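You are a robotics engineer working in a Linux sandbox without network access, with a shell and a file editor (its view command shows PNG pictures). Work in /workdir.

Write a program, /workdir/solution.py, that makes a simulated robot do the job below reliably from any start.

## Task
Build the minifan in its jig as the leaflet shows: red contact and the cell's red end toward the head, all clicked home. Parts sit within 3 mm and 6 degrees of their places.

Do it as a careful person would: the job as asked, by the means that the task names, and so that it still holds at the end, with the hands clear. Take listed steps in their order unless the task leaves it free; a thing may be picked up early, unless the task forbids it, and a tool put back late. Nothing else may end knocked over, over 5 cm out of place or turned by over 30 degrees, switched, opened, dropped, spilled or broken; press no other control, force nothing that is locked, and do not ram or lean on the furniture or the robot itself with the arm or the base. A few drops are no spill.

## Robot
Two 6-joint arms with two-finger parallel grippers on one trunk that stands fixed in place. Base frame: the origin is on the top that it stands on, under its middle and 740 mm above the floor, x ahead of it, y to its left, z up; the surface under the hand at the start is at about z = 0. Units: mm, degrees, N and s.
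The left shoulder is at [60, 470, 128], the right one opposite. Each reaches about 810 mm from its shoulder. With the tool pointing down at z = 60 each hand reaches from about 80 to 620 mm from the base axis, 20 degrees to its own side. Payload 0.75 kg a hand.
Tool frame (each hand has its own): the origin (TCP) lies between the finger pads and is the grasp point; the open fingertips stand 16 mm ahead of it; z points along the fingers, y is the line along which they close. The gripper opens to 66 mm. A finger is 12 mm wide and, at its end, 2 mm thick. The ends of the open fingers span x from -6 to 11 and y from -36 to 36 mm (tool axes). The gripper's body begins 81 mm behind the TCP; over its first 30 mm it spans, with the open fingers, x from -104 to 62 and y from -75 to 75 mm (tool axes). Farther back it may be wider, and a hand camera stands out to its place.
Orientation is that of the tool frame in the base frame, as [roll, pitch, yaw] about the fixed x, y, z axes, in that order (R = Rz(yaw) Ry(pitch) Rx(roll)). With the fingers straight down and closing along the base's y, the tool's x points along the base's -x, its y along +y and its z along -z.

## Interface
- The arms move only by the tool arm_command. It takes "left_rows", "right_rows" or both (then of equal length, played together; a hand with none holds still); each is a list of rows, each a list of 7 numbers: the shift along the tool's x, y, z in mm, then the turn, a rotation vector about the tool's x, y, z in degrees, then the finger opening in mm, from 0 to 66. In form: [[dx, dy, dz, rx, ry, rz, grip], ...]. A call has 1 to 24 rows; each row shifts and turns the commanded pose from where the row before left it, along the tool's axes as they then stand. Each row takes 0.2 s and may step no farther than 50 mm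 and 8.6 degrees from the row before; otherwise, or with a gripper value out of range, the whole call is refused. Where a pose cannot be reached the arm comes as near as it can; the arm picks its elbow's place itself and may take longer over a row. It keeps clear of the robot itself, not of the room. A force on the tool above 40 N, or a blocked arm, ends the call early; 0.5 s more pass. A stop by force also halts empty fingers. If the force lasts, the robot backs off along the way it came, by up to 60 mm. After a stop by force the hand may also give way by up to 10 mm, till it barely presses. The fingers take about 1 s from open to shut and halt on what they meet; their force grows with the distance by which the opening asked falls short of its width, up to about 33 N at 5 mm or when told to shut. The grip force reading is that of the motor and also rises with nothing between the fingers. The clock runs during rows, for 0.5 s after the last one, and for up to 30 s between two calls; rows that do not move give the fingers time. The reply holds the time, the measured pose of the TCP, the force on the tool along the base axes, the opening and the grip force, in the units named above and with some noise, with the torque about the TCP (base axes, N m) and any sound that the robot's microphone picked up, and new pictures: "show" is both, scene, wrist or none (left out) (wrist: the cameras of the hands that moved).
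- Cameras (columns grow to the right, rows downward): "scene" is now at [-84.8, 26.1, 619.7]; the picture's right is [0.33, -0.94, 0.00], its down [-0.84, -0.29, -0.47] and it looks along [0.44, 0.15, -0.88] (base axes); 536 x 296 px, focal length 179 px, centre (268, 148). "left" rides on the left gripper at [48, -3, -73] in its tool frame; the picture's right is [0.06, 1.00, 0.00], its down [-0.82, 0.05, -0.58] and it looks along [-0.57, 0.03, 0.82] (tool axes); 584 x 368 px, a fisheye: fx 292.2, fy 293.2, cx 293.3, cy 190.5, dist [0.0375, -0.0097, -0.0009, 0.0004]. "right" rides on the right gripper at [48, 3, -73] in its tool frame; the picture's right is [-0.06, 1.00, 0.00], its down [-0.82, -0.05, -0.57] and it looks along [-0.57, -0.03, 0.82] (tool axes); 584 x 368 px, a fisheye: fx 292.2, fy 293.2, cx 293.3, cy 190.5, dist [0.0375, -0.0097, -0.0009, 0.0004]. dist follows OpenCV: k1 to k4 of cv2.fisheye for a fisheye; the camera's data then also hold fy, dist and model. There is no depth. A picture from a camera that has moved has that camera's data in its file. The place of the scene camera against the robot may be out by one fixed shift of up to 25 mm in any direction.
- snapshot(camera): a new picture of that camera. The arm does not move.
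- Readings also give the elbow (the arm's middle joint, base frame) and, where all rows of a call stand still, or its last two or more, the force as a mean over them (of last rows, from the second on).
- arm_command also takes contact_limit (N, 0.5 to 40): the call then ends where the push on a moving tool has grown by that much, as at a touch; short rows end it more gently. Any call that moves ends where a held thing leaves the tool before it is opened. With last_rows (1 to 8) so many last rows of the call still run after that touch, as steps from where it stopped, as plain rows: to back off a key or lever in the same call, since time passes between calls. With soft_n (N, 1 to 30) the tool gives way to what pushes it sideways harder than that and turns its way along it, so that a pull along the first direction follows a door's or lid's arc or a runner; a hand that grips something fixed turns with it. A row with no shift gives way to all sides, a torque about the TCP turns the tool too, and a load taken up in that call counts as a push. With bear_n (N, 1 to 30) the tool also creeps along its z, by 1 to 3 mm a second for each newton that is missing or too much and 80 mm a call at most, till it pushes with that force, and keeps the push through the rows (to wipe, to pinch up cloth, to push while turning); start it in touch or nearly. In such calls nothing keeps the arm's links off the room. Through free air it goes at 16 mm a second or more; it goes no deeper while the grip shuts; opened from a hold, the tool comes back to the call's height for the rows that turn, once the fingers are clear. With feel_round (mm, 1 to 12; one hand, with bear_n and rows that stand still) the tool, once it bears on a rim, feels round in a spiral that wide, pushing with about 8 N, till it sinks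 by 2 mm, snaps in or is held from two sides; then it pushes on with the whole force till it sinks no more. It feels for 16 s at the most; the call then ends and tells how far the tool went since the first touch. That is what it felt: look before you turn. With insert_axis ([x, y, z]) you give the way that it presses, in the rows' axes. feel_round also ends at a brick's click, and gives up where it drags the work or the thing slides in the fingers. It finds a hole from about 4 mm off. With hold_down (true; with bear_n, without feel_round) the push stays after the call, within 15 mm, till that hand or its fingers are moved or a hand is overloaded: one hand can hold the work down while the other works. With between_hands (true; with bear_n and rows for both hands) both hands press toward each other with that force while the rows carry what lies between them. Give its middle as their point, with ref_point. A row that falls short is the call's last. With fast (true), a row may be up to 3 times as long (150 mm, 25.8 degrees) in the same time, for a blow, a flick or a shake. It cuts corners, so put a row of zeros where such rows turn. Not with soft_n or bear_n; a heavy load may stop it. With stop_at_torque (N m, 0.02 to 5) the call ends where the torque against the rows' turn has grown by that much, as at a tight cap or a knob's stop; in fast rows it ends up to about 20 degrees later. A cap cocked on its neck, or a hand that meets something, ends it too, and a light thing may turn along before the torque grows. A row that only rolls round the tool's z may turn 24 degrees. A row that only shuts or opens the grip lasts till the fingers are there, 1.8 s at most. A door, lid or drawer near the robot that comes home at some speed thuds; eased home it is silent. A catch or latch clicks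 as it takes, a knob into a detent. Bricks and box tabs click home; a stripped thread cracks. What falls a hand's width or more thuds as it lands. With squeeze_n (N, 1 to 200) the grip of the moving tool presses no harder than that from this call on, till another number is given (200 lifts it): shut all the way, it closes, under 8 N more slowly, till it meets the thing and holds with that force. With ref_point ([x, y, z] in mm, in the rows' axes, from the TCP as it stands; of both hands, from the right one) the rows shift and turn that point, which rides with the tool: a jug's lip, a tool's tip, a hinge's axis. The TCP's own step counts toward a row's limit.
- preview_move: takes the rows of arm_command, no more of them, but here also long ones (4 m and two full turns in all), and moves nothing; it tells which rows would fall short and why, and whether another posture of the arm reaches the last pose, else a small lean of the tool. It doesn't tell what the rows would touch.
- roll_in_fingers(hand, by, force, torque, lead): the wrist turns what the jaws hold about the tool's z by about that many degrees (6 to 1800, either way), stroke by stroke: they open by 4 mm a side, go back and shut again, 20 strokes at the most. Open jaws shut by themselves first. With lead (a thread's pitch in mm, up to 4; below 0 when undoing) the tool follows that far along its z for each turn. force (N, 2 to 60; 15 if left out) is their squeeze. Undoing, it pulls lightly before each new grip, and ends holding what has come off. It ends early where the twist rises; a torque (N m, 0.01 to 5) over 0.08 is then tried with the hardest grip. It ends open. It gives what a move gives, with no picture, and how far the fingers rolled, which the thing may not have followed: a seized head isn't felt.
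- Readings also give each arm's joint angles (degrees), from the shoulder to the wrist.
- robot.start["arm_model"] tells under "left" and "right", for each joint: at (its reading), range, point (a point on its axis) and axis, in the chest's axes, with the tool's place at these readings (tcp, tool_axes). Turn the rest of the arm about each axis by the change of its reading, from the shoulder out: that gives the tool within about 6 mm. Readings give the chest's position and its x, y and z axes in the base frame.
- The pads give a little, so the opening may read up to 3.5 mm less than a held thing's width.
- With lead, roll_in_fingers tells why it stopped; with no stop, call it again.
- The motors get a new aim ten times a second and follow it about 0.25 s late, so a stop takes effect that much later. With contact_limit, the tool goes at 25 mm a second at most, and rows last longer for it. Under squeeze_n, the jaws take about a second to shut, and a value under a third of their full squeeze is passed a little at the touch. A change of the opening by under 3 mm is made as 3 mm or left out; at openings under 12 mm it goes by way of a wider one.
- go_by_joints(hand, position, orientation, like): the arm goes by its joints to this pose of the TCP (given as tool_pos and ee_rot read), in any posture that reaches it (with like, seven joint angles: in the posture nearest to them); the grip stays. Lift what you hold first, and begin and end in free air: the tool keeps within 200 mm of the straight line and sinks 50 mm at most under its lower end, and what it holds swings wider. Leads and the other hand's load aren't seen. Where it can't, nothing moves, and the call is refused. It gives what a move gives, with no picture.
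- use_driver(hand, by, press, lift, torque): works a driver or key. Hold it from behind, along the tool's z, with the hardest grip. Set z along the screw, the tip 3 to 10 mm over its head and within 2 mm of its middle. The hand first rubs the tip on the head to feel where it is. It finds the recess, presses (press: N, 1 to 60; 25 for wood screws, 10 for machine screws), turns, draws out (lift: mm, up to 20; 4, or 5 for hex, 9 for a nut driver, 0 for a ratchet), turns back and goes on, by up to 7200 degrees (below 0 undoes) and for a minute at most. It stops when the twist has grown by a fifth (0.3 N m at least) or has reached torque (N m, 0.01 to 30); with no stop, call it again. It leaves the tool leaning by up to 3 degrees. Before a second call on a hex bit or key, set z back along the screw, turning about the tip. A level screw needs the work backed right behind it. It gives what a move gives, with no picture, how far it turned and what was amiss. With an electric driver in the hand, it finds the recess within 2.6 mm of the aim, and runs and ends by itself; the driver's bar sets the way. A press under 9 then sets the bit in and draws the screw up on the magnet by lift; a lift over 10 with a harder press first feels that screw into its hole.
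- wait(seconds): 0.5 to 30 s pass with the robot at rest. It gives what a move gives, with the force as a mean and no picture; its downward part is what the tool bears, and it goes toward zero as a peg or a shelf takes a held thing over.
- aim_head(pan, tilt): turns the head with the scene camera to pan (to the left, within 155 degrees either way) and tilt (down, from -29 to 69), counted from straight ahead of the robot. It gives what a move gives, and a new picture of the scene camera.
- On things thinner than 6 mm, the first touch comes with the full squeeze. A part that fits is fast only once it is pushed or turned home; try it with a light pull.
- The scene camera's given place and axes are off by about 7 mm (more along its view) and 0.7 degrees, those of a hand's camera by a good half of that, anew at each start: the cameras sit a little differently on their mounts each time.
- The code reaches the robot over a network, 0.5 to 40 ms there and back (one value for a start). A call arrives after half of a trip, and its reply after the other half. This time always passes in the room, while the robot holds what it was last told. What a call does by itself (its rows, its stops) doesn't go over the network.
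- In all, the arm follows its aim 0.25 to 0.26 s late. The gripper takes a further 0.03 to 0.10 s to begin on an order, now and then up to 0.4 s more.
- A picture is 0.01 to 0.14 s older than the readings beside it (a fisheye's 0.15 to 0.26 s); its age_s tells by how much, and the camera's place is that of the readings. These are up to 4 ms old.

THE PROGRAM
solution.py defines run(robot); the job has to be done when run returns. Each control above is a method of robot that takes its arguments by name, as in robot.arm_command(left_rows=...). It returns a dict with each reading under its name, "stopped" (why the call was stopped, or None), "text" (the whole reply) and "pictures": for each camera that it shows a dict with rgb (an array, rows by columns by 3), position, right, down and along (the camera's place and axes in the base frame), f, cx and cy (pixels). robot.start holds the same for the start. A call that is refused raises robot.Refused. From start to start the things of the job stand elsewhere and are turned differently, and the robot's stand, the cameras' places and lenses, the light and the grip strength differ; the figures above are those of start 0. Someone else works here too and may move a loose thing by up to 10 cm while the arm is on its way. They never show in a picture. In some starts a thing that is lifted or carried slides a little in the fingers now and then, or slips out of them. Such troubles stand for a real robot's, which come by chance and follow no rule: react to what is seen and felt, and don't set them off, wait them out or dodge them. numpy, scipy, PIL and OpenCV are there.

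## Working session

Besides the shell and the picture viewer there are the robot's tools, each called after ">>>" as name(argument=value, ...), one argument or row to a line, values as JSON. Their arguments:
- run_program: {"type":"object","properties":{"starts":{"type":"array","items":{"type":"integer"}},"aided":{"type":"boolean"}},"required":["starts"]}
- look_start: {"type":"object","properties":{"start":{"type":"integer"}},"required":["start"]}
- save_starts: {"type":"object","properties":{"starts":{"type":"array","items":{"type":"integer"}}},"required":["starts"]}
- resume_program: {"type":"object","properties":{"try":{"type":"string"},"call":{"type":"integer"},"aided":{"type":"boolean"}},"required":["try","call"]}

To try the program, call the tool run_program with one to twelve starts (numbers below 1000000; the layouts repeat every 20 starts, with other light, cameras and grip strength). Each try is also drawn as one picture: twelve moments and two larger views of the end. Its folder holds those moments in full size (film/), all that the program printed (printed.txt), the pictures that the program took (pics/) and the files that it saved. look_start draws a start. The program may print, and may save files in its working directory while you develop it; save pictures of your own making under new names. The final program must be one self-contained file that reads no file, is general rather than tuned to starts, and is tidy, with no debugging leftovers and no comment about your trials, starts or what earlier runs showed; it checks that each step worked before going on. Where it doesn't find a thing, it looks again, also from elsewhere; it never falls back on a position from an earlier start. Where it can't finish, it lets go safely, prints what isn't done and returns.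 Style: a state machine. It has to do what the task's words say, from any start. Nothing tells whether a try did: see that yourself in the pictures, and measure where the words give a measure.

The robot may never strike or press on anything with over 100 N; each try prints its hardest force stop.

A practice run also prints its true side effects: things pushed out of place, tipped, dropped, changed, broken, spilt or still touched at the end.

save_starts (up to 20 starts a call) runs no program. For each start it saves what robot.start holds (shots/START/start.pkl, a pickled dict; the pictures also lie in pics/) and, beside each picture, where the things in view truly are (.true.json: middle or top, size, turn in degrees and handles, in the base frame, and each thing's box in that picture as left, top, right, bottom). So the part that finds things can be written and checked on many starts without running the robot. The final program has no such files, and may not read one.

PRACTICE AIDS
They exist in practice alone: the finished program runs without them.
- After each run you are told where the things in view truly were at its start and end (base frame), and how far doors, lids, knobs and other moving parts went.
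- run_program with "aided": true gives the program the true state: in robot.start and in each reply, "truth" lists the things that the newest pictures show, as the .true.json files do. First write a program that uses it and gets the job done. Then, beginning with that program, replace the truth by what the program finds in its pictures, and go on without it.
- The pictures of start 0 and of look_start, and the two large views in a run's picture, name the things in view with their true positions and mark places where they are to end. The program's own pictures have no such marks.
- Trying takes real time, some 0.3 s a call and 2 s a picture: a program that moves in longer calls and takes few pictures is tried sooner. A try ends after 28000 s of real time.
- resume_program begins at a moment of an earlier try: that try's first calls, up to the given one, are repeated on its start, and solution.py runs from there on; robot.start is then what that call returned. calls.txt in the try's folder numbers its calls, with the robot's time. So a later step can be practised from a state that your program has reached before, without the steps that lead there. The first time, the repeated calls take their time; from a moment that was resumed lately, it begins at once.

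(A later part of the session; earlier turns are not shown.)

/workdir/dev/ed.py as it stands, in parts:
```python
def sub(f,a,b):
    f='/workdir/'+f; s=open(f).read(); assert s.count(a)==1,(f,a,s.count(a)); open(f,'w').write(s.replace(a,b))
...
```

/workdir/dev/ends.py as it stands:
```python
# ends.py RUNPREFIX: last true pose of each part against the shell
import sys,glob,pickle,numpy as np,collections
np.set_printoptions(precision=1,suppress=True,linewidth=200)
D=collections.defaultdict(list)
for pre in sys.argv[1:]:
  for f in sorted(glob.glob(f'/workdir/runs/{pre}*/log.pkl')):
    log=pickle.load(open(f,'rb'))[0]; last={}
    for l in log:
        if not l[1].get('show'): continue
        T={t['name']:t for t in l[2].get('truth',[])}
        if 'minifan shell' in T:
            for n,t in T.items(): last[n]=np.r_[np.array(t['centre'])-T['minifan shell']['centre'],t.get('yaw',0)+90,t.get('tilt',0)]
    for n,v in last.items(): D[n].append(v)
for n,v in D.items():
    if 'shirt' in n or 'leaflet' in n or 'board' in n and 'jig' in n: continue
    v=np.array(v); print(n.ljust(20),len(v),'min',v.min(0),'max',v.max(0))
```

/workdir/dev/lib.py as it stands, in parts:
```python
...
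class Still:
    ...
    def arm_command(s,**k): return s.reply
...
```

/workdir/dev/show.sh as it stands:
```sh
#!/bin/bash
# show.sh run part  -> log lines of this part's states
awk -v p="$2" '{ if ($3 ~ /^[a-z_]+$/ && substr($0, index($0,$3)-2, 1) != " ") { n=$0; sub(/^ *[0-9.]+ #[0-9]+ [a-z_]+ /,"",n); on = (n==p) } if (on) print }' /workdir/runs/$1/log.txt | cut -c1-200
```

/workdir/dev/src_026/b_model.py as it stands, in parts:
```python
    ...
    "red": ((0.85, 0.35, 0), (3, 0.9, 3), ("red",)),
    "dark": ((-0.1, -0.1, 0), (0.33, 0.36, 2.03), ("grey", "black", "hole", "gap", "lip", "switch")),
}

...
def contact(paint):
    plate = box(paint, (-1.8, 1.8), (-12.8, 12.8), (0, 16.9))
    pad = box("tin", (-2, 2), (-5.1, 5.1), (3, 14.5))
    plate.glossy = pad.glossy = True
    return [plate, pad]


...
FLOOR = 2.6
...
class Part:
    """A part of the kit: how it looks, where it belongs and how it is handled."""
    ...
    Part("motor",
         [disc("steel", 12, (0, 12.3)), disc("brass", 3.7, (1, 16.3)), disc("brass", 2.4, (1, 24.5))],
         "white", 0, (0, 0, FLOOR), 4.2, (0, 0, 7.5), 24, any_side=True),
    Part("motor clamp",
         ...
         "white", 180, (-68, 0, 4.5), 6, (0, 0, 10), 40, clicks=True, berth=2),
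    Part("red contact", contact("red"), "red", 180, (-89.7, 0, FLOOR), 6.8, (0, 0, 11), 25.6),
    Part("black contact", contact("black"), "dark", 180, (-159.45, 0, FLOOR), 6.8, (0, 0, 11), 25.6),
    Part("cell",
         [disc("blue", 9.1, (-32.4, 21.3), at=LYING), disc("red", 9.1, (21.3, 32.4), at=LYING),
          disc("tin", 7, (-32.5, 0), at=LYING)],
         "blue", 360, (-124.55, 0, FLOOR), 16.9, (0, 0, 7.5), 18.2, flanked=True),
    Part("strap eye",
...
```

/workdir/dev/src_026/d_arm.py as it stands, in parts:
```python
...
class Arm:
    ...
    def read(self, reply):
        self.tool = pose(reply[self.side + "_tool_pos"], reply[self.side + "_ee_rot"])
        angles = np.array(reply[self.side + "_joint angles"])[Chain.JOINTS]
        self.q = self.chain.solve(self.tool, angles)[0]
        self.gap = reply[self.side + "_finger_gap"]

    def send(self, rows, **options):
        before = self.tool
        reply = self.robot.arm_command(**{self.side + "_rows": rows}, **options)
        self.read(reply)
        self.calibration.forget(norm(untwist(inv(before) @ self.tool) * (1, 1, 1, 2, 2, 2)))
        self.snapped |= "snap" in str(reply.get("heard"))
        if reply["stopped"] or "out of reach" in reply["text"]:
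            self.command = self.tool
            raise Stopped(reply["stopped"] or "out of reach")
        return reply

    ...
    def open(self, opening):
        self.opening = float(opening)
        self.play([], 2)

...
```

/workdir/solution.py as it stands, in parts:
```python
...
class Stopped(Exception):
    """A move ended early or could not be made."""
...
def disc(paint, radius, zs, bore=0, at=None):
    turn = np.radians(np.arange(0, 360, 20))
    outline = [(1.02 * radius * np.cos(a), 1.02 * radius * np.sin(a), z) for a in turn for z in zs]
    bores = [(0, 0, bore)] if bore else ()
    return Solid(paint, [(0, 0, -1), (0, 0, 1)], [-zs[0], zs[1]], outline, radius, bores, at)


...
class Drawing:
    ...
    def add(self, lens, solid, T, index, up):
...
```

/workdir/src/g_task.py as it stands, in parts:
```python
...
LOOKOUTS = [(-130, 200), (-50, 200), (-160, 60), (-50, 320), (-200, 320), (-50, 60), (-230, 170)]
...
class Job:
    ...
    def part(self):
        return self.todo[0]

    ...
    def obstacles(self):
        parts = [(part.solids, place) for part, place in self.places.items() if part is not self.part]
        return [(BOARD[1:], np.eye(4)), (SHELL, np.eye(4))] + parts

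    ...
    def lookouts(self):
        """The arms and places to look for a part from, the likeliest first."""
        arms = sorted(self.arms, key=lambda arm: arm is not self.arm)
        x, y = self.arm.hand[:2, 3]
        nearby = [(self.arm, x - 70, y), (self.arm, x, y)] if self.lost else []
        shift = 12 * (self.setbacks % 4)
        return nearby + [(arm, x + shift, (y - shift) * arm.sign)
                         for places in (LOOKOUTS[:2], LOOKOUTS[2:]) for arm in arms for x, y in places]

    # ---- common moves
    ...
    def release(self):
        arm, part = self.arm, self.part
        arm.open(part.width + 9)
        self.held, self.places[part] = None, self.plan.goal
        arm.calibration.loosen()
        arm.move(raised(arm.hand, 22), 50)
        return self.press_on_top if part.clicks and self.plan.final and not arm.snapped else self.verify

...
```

>>> run_program(
  starts=[140,141,143,186],
  aided=true,
)

```text
start 140: the program ran to its end; ended at 1099 s after 762 calls; force stops 0; side effects: none; picture: runs/027_start140/film.png
truly, at the start (base frame, mm): small motor middle [360.0, 195.0, 34.0], turned -90.0 degrees; circuit board middle [275.0, 195.0, 29.0], turned -90.0 degrees; red contact plate middle [330.0, -50.0, 30.0], turned -90.0 degrees; black contact plate middle [330.0, -130.0, 30.0], turned -90.0 degrees; battery cell middle [445.0, -230.0, 30.0], turned -90.0 degrees; strap eye middle [310.0, -220.0, 28.0], turned -90.0 degrees; motor clamp middle [350.0, 275.0, 29.0], turned -90.0 degrees; fan rotor middle [463.0, 228.0, 29.0], turned -90.0 degrees; fan grille middle [453.0, 365.0, 40.0], turned -90.0 degrees; grille centre cap middle [335.0, 360.0, 27.0], turned -90.0 degrees; push button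 middle [270.0, 275.0, 27.0], turned -90.0 degrees; switch cover middle [470.0, -45.0, 31.0], turned -90.0 degrees; battery lid middle [447.0, -137.0, 31.0], turned -90.0 degrees; minifan shell middle [384.0, 75.0, 29.0], turned -90.0 degrees; minifan jig board middle [375.0, 75.0, 14.0], turned -90.0 degrees; minifan leaflet middle [646.0, 78.0, 133.0], turned -90.0 degrees
truly, at the end (base frame, mm): circuit board middle [380.0, 75.0, 34.0], turned -90.0 degrees; red contact plate middle [358.0, 75.0, 32.0], turned -90.0 degrees; black contact plate middle [288.0, 75.0, 32.0], turned -90.0 degrees; battery cell middle [324.0, 76.0, 33.0], turned -90.0 degrees; strap eye middle [268.0, 76.0, 30.0], turned -90.0 degrees; fan rotor middle [448.0, 72.0, 48.0], turned -89.0 degrees; fan grille middle [447.0, 75.0, 50.0], turned -90.0 degrees; grille centre cap middle [447.0, 75.0, 65.0], turned -89.0 degrees; push button middle [380.0, 75.0, 43.0], turned -89.0 degrees; switch cover middle [379.0, 75.0, 35.0], turned 89.0 degrees; battery lid middle [317.0, 75.0, 35.0], turned -90.0 degrees; folded yellow t-shirt middle [315.0, -472.0, 31.0], turned -89.0 degrees; folded yellow t-shirt middle [325.0, -468.0, 10.0], turned -91.0 degrees; minifan shell middle [384.0, 75.0, 29.0], turned -90.0 degrees; minifan jig board middle [375.0, 75.0, 14.0], turned -90.0 degrees; yellow t-shirt middle [610.0, -466.0, 28.0], its own corners (two of the hem, then the upper outer ends) [[547.0, -448.0, 2.0], [576.0, -535.0, 2.0], [606.0, -562.0, 1.0], [566.0, -383.0, 1.0]], the middle of its top edge [710.0, -487.0, 2.0], 20% lying open
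Setback: the circuit board lies otherwise than it seemed.
Setback: the button is not between the fingers.
Setback: the cell lies otherwise than it seemed.
The minifan is built.

start 141: the program ran to its end; ended at 1184 s after 876 calls; force stops 0; side effects: none; picture: runs/027_start141/film.png
truly, at the start (base frame, mm): small motor middle [360.0, 195.0, 34.0], turned -90.0 degrees; circuit board middle [275.0, 195.0, 29.0], turned -90.0 degrees; red contact plate middle [330.0, -50.0, 30.0], turned -90.0 degrees; black contact plate middle [330.0, -130.0, 30.0], turned -90.0 degrees; battery cell middle [445.0, -230.0, 30.0], turned -90.0 degrees; strap eye middle [310.0, -220.0, 28.0], turned -90.0 degrees; motor clamp middle [350.0, 275.0, 29.0], turned -90.0 degrees; fan rotor middle [463.0, 228.0, 29.0], turned -90.0 degrees; fan grille middle [453.0, 365.0, 40.0], turned -90.0 degrees; grille centre cap middle [335.0, 360.0, 27.0], turned -90.0 degrees; push button middle [270.0, 275.0, 27.0], turned -90.0 degrees; switch cover middle [470.0, -45.0, 31.0], turned -90.0 degrees; battery lid middle [447.0, -137.0, 31.0], turned -90.0 degrees; minifan shell middle [384.0, 75.0, 29.0], turned -90.0 degrees; minifan jig board middle [375.0, 75.0, 14.0], turned -90.0 degrees; minifan leaflet middle [640.0, 57.0, 133.0], turned -90.0 degrees
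truly, at the end (base frame, mm): circuit board middle [379.0, 75.0, 34.0], turned -90.0 degrees; red contact plate middle [358.0, 75.0, 32.0], turned -90.0 degrees; black contact plate middle [287.0, 75.0, 32.0], turned -90.0 degrees; battery cell middle [323.0, 75.0, 32.0], turned -90.0 degrees; strap eye middle [267.0, 76.0, 30.0], turned -91.0 degrees; motor clamp middle [447.0, 75.0, 31.0], turned -91.0 degrees; fan rotor middle [448.0, 73.0, 48.0], turned -90.0 degrees; fan grille middle [447.0, 75.0, 50.0], turned -90.0 degrees; grille centre cap middle [447.0, 75.0, 65.0], turned -90.0 degrees; push button middle [379.0, 75.0, 43.0], turned -86.0 degrees; switch cover middle [379.0, 75.0, 35.0], turned 90.0 degrees; battery lid middle [316.0, 75.0, 35.0], turned -90.0 degrees; folded yellow t-shirt middle [315.0, -472.0, 31.0], turned -89.0 degrees; folded yellow t-shirt middle [325.0, -468.0, 10.0], turned -91.0 degrees; minifan shell middle [384.0, 75.0, 29.0], turned -90.0 degrees; minifan jig board middle [375.0, 75.0, 14.0], turned -90.0 degrees
Setback: the circuit board does not go in.
Setback: the button is not between the fingers.
Setback: the red contact does not go in.
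Setback: the red contact does not go in.
The minifan is built.

start 143: the program ran to its end; ended at 1144 s after 779 calls; force stops 0; side effects: none; picture: runs/027_start143/film.png
truly, at the start (base frame, mm): small motor middle [360.0, 195.0, 34.0], turned -90.0 degrees; circuit board middle [275.0, 195.0, 29.0], turned -90.0 degrees; red contact plate middle [330.0, -50.0, 30.0], turned -90.0 degrees; black contact plate middle [330.0, -130.0, 30.0], turned -90.0 degrees; battery cell middle [445.0, -230.0, 30.0], turned -90.0 degrees; strap eye middle [310.0, -220.0, 28.0], turned -90.0 degrees; motor clamp middle [350.0, 275.0, 29.0], turned -90.0 degrees; fan rotor middle [463.0, 228.0, 29.0], turned -90.0 degrees; fan grille middle [453.0, 365.0, 40.0], turned -90.0 degrees; grille centre cap middle [335.0, 360.0, 27.0], turned -90.0 degrees; push button middle [270.0, 275.0, 27.0], turned -90.0 degrees; switch cover middle [470.0, -45.0, 31.0], turned -90.0 degrees; battery lid middle [447.0, -137.0, 31.0], turned -90.0 degrees; minifan shell middle [384.0, 75.0, 29.0], turned -90.0 degrees; minifan jig board middle [375.0, 75.0, 14.0], turned -90.0 degrees; minifan leaflet middle [640.0, 75.0, 133.0], turned -90.0 degrees
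truly, at the end (base frame, mm): circuit board middle [378.0, 75.0, 34.0], turned -90.0 degrees; red contact plate middle [357.0, 75.0, 32.0], turned -90.0 degrees; black contact plate middle [286.0, 75.0, 32.0], turned -90.0 degrees; battery cell middle [322.0, 75.0, 32.0], turned -90.0 degrees; strap eye middle [266.0, 74.0, 30.0], turned -90.0 degrees; motor clamp middle [446.0, 75.0, 31.0], turned -89.0 degrees; fan rotor middle [447.0, 73.0, 48.0], turned -90.0 degrees; fan grille middle [446.0, 75.0, 50.0], turned -90.0 degrees; grille centre cap middle [446.0, 75.0, 65.0], turned -89.0 degrees; push button middle [378.0, 75.0, 43.0], turned -91.0 degrees; switch cover middle [378.0, 75.0, 35.0], turned -90.0 degrees; battery lid middle [315.0, 75.0, 35.0], turned -90.0 degrees; folded yellow t-shirt middle [315.0, -472.0, 31.0], turned -89.0 degrees; folded yellow t-shirt middle [325.0, -468.0, 10.0], turned -91.0 degrees; minifan shell middle [383.0, 75.0, 29.0], turned -90.0 degrees; minifan jig board middle [375.0, 75.0, 14.0], turned -90.0 degrees
Setback: the switch cover lies otherwise than it seemed.
The minifan is built.

start 186: the program ran to its end; ended at 1018 s after 723 calls; force stops 0; side effects: none; picture: runs/027_start186/film.png
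truly, at the start (base frame, mm): small motor middle [360.0, 145.0, 34.0], turned -90.0 degrees; circuit board middle [275.0, 145.0, 29.0], turned -90.0 degrees; red contact plate middle [330.0, -100.0, 30.0], turned -90.0 degrees; black contact plate middle [330.0, -180.0, 30.0], turned -90.0 degrees; battery cell middle [445.0, -280.0, 30.0], turned -90.0 degrees; strap eye middle [310.0, -270.0, 28.0], turned -90.0 degrees; motor clamp middle [350.0, 225.0, 29.0], turned -90.0 degrees; fan rotor middle [463.0, 178.0, 29.0], turned -90.0 degrees; fan grille middle [453.0, 315.0, 40.0], turned -90.0 degrees; grille centre cap middle [335.0, 310.0, 27.0], turned -90.0 degrees; push button middle [270.0, 225.0, 27.0], turned -90.0 degrees; switch cover middle [470.0, -95.0, 31.0], turned -90.0 degrees; battery lid middle [447.0, -187.0, 31.0], turned -90.0 degrees; minifan shell middle [384.0, 25.0, 29.0], turned -90.0 degrees; minifan jig board middle [375.0, 25.0, 14.0], turned -90.0 degrees; minifan leaflet middle [640.0, 25.0, 133.0], turned -90.0 degrees
truly, at the end (base frame, mm): red contact plate middle [358.0, 25.0, 32.0], turned -90.0 degrees; battery cell middle [323.0, 25.0, 32.0], turned -90.0 degrees; strap eye middle [267.0, 25.0, 30.0], turned -90.0 degrees; motor clamp middle [447.0, 25.0, 31.0], turned -90.0 degrees; fan rotor middle [447.0, 23.0, 48.0], turned -90.0 degrees; fan grille middle [447.0, 25.0, 50.0], turned -90.0 degrees; grille centre cap middle [447.0, 25.0, 65.0], turned -90.0 degrees; push button middle [379.0, 25.0, 43.0], turned -90.0 degrees; switch cover middle [379.0, 25.0, 35.0], turned 90.0 degrees; battery lid middle [316.0, 25.0, 35.0], turned -90.0 degrees; folded yellow t-shirt middle [315.0, -522.0, 31.0], turned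 -89.0 degrees; folded yellow t-shirt middle [325.0, -518.0, 10.0], turned -91.0 degrees
Setback: the black contact is not where it was.
The minifan is built.
```

```bash
cd /workdir; grep -h "EXP" runs/027_*/log.txt | cut -c1-140; python3 dev/ends.py 027; grep -h splay runs/027_*/log.txt; dev/show.sh 027_start186 "black contact" | cut -c1-210 | head -16
```

```text
 228.7 #195 EXP circuit board to [-186.69  162.84    0.     -0.     -0.   -177.98] cost 0.968054984805172 next 22.422713225862246
 264.1 #199 EXP circuit board to [-116.52  187.64    0.     -0.     -0.   -105.71] cost 2.0016785529305396 next 1.9060478816510513
 435.2 #324 EXP switch cover to [ -33.76 -132.83    0.      0.      0.    113.47] cost 3.159820107872668 next 4.653901106050741
 639.4 #477 EXP cell to [ -68.42 -278.86    0.      0.      0.     40.  ] cost 22.32214910395146 next 21.547723706379195
 674.2 #480 EXP cell to [ -71.23 -276.12    0.      0.      0.     40.  ] cost 41.39502915571876 next 21.544776448116327
 823.4 #582 EXP strap eye to [-107.79 -280.22    0.      0.      0.     40.  ] cost 40.756310958589324 next 21.801508360999414
 981.8 #691 EXP battery lid to [  23.33 -186.17    0.      0.      0.    108.56] cost 2.036698702768254 next 6.046766188826599
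 208.0 #184 EXP circuit board to [-144.13  127.84    0.      0.      0.    165.84] cost 22.313601492150237 next 2.5135408654179465
 474.9 #374 EXP switch cover to [  12.01 -137.78    0.      0.      0.    132.46] cost 5.412273136728413 next 4.572959591589907
 775.5 #608 EXP cell to [ -47.85 -293.59    0.     -0.     -0.   -140.  ] cost 22.339196359986758 next 21.774540380504824
 950.4 #727 EXP strap eye to [ -97.22 -310.45    0.     -0.     -0.   -140.  ] cost 21.833477697435587 next 24.865865888080357
1080.9 #802 EXP battery lid to [  -9.58 -218.27    0.     -0.     -0.   -139.4 ] cost 22.535066631867902 next 22.584490296405704
 207.1 #184 EXP circuit board to [-113.61   66.58    0.      0.      0.    122.4 ] cost 21.8561894144932 next 3.5495298958007733
 407.2 #307 EXP switch cover to [  14.7  -114.44    0.      0.      0.     57.36] cost 4.410831169966605 next 4.387996188372592
 718.3 #507 EXP cell to [  41.7  -330.42    0.     -0.     -0.   -150.  ] cost 22.581447576529058 next 22.40294935335714
 904.9 #626 EXP strap eye to [-102.89 -329.9     0.     -0.     -0.   -140.  ] cost 21.892891286645895 next 25
1037.1 #701 EXP battery lid to [   7.29 -143.47    0.      0.      0.    115.6 ] cost 2.8294363699757232 next 6.375855115165422
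 233.5 #196 EXP circuit board to [-198.3   105.8     0.      0.      0.    -77.86] cost 2.781743579657818 next 2.6788790510221667
 384.7 #290 EXP switch cover to [  -7.2  -125.8     0.     -0.     -0.   -129.84] cost 24.933139170534442 next 25
 666.6 #494 EXP cell to [ -35.86 -273.23    0.     -0.     -0.   -150.  ] cost 22.42230767483695 next 22.4950246347558
 789.0 #568 EXP strap eye to [ -99.29 -313.83    0.     -0.     -0.   -150.  ] cost 21.928000700883036 next 22.761602348683112
 900.4 #634 EXP battery lid to [ -66.55 -190.35    0.      0.      0.     85.8 ] cost 1.5792670472105328 next 1.7826715607221975
small motor          4 min [63.  0.  7. -1.  0.] max [64.  0.  7.  1.  0.]
circuit board        4 min [-5.  0.  5.  0.  0.] max [-4.  0.  5.  1.  0.]
red contact plate    4 min [-26.   0.   3.   0.   0.] max [-26.   0.   3.   0.   0.]
black contact plate  4 min [-97.  -1.   3.   0.   0.] max [-96.   0.   3.   0.   0.]
battery cell         4 min [-61.   0.   3.   0.   0.] max [-60.   1.   4.   0.   1.]
strap eye            4 min [-117.   -1.    1.   -1.    1.] max [-116.    1.    1.    0.    1.]
motor clamp          4 min [63.  0.  2. -1.  0.] max [63.  0.  2.  1.  0.]
fan rotor            4 min [63. -3. 19.  0.  0.] max [64. -2. 19.  1.  0.]
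fan grille           4 min [63.  0. 21.  0.  0.] max [63.  0. 21.  0.  0.]
grille centre cap    4 min [63.  0. 36.  0.  0.] max [63.  0. 36.  1.  0.]
push button          4 min [-5.  0. 14. -1.  0.] max [-4.  0. 14.  4.  0.]
switch cover         4 min [-5.  0.  6.  0.  0.] max [ -5.   0.   6. 180.   0.]
battery lid          4 min [-68.   0.   6.   0.   0.] max [-67.   0.   6.   0.   0.]
minifan shell        4 min [0. 0. 0. 0. 0.] max [0. 0. 0. 0. 0.]
 823.4 #582    splay 1.50 TRUE [0, 0]
 950.4 #727    splay 1.67 TRUE [0, 0]
 904.9 #626    splay 1.52 TRUE [0, 0]
 789.0 #568    splay 1.71 TRUE [0, 0]
 590.1 #440 find_part black contact
 590.1 #440 choose_grasp black contact
 591.6 #441    move right [-90.29  -0.49  60.  ] miss [ 0.27  0.91 -0.54 -0.05  0.18  0.19] q [  64.   41.   53.  -13.   78. -109.]
 600.7 #443    move right [-186.97 -402.27  240.3 ] miss [ 3.6   1.05 -3.36 -1.36  1.09 -0.65] q [ 24. -27. 106.   1.  99.  24.]
 600.7 #443 approach black contact
 603.2 #444    move left [  8.1  254.52  76.  ] miss [ 0.48  2.23  4.62  0.13 -0.67  0.41] q [20. 20. 88. 13. 75. 79.]
 604.0 #445    see jig 1.00/361 dhand [-0.32  0.34 -0.66  0.02 -0.34 -0.16] black contact 0.00/0 d [-0. -0. -0.  0. -0.  0.] at [  8.1  254.52   0.    -0.     0.    61.49] TRUE [-117 -205] z0 yaw0 til
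 604.0 #445    search {}
 604.0 #445 STOPPED the black contact is not where it was
 604.0 #445 recover black contact
 605.1 #446 find_part black contact
 608.4 #447    move left [-61.74 258.53 174.  ] miss [-0.35 -2.46 -0.19 -0.09 -0.42 -0.74] q [31.  3. 89. -3. 87. 34.]
 609.2 #448    see jig 0.85/737 dhand [ 0.26 -0.13  0.   -0.07 -0.09  0.  ]
 609.2 #448    search {}
 610.7 #449    move left [  8.26 258.53 174.  ] miss [-0.53  1.06 -0.43 -0.03 -0.16 -0.34] q [27. 16. 72. -3. 91. 29.]
 611.4 #450    see jig 0.85/701 dhand [ 0.17 -0.27  0.18 -0.06  0.06 -0.03]
```

```bash
cd /workdir/dev; python3 - <<'E'
from ed import sub
sub('src/b_model.py','''    "dark": ((-0.1, -0.1, 0), (0.33, 0.36, 2.03), ("grey", "black", "hole", "gap", "lip", "switch")),''','''    "dark": ((-0.1, -0.1, 0), (0.33, 0.36, 2.03),
             ("grey", "black", "hole", "gap", "lip", "switch")),''')
sub('src/b_model.py','''         [disc("steel", 12, (0, 12.3)), disc("brass", 3.7, (1, 16.3)), disc("brass", 2.4, (1, 24.5))],''','''         [disc("steel", 12, (0, 12.3)), disc("brass", 3.7, (1, 16.3)),
          disc("brass", 2.4, (1, 24.5))],''')
sub('src/b_model.py','''    Part("red contact", contact("red"), "red", 180, (-89.7, 0, FLOOR), 6.8, (0, 0, 11), 25.6),
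    Part("black contact", contact("black"), "dark", 180, (-159.45, 0, FLOOR), 6.8, (0, 0, 11), 25.6),''','''    Part("red contact",
         contact("red"),
         "red", 180, (-89.7, 0, FLOOR), 6.8, (0, 0, 11), 25.6),
    Part("black contact",
         contact("black"),
         "dark", 180, (-159.45, 0, FLOOR), 6.8, (0, 0, 11), 25.6),''')
sub('src/g_task.py','''        parts = [(part.solids, place) for part, place in self.places.items() if part is not self.part]
''','''        parts = [(part.solids, T) for part, T in self.places.items() if part is not self.part]
''')
sub('src/g_task.py','''                         for places in (LOOKOUTS[:2], LOOKOUTS[2:]) for arm in arms for x, y in places]''','''                         for places in (LOOKOUTS[:2], LOOKOUTS[2:])
                         for arm in arms for x, y in places]''')
sub('src/g_task.py','''        return self.press_on_top if part.clicks and self.plan.final and not arm.snapped else self.verify''','''        unlatched = part.clicks and self.plan.final and not arm.snapped
        return self.press_on_top if unlatched else self.verify''')
E
cd ..; ./build.sh; awk 'length>100' solution.py; python3 -m pyflakes solution.py 2>&1 | head; grep -n -i "debug\|truth\|open(\"\|pickle\|trial\|start [0-9]\|run [0-9]" solution.py; cp solution.py dev/sol_028.py
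```

```text
1573 solution.py
python3.13: No module named pyflakes
916:        trials = []
921:            trials.append((self.measure(stages=COARSE).share, self.arm.calibration))
922:        share, self.arm.calibration = max(trials, key=lambda trial: trial[0])
```

```bash
cd /workdir/dev; python3 - <<'E'
from ed import sub
sub('src/e_see.py','''        trials = []
''','''        readings = []
''')
sub('src/e_see.py','''            trials.append((self.measure''','''            readings.append((self.measure''')
sub('src/e_see.py','''max(trials, key=lambda trial: trial[0])''','''max(readings, key=lambda reading: reading[0])''')
sub('src/d_arm.py','''        reply = self.robot.arm_command(**{self.side + "_rows": rows}, **options)
''','''        try:
            reply = self.robot.arm_command(**{self.side + "_rows": rows}, **options)
        except self.robot.Refused as reason:
            self.command = self.tool
            raise Stopped(reason) from reason
''')
E
cd ..; ./build.sh; python3 - <<'E'
import ast,re
s=open('/workdir/solution.py').read(); t=ast.parse(s)
names=set()
for n in ast.walk(t):
    if isinstance(n,(ast.FunctionDef,ast.ClassDef)): names.add(n.name)
for n in t.body:
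    if isinstance(n,ast.Assign):
        for x in ast.walk(n.targets[0]):
            if isinstance(x,ast.Name): names.add(x.id)
    if isinstance(n,(ast.Import,ast.ImportFrom)): names|={a.asname or a.name for a in n.names}
print('unused:',[n for n in names if len(re.findall(r'\b'+n+r'\b',s))<2])
E
cp solution.py dev/sol_028.py; tail -5 solution.py
```

```text
1577 solution.py
unused: []
        return None


def run(robot):
    Job(robot).run()
```

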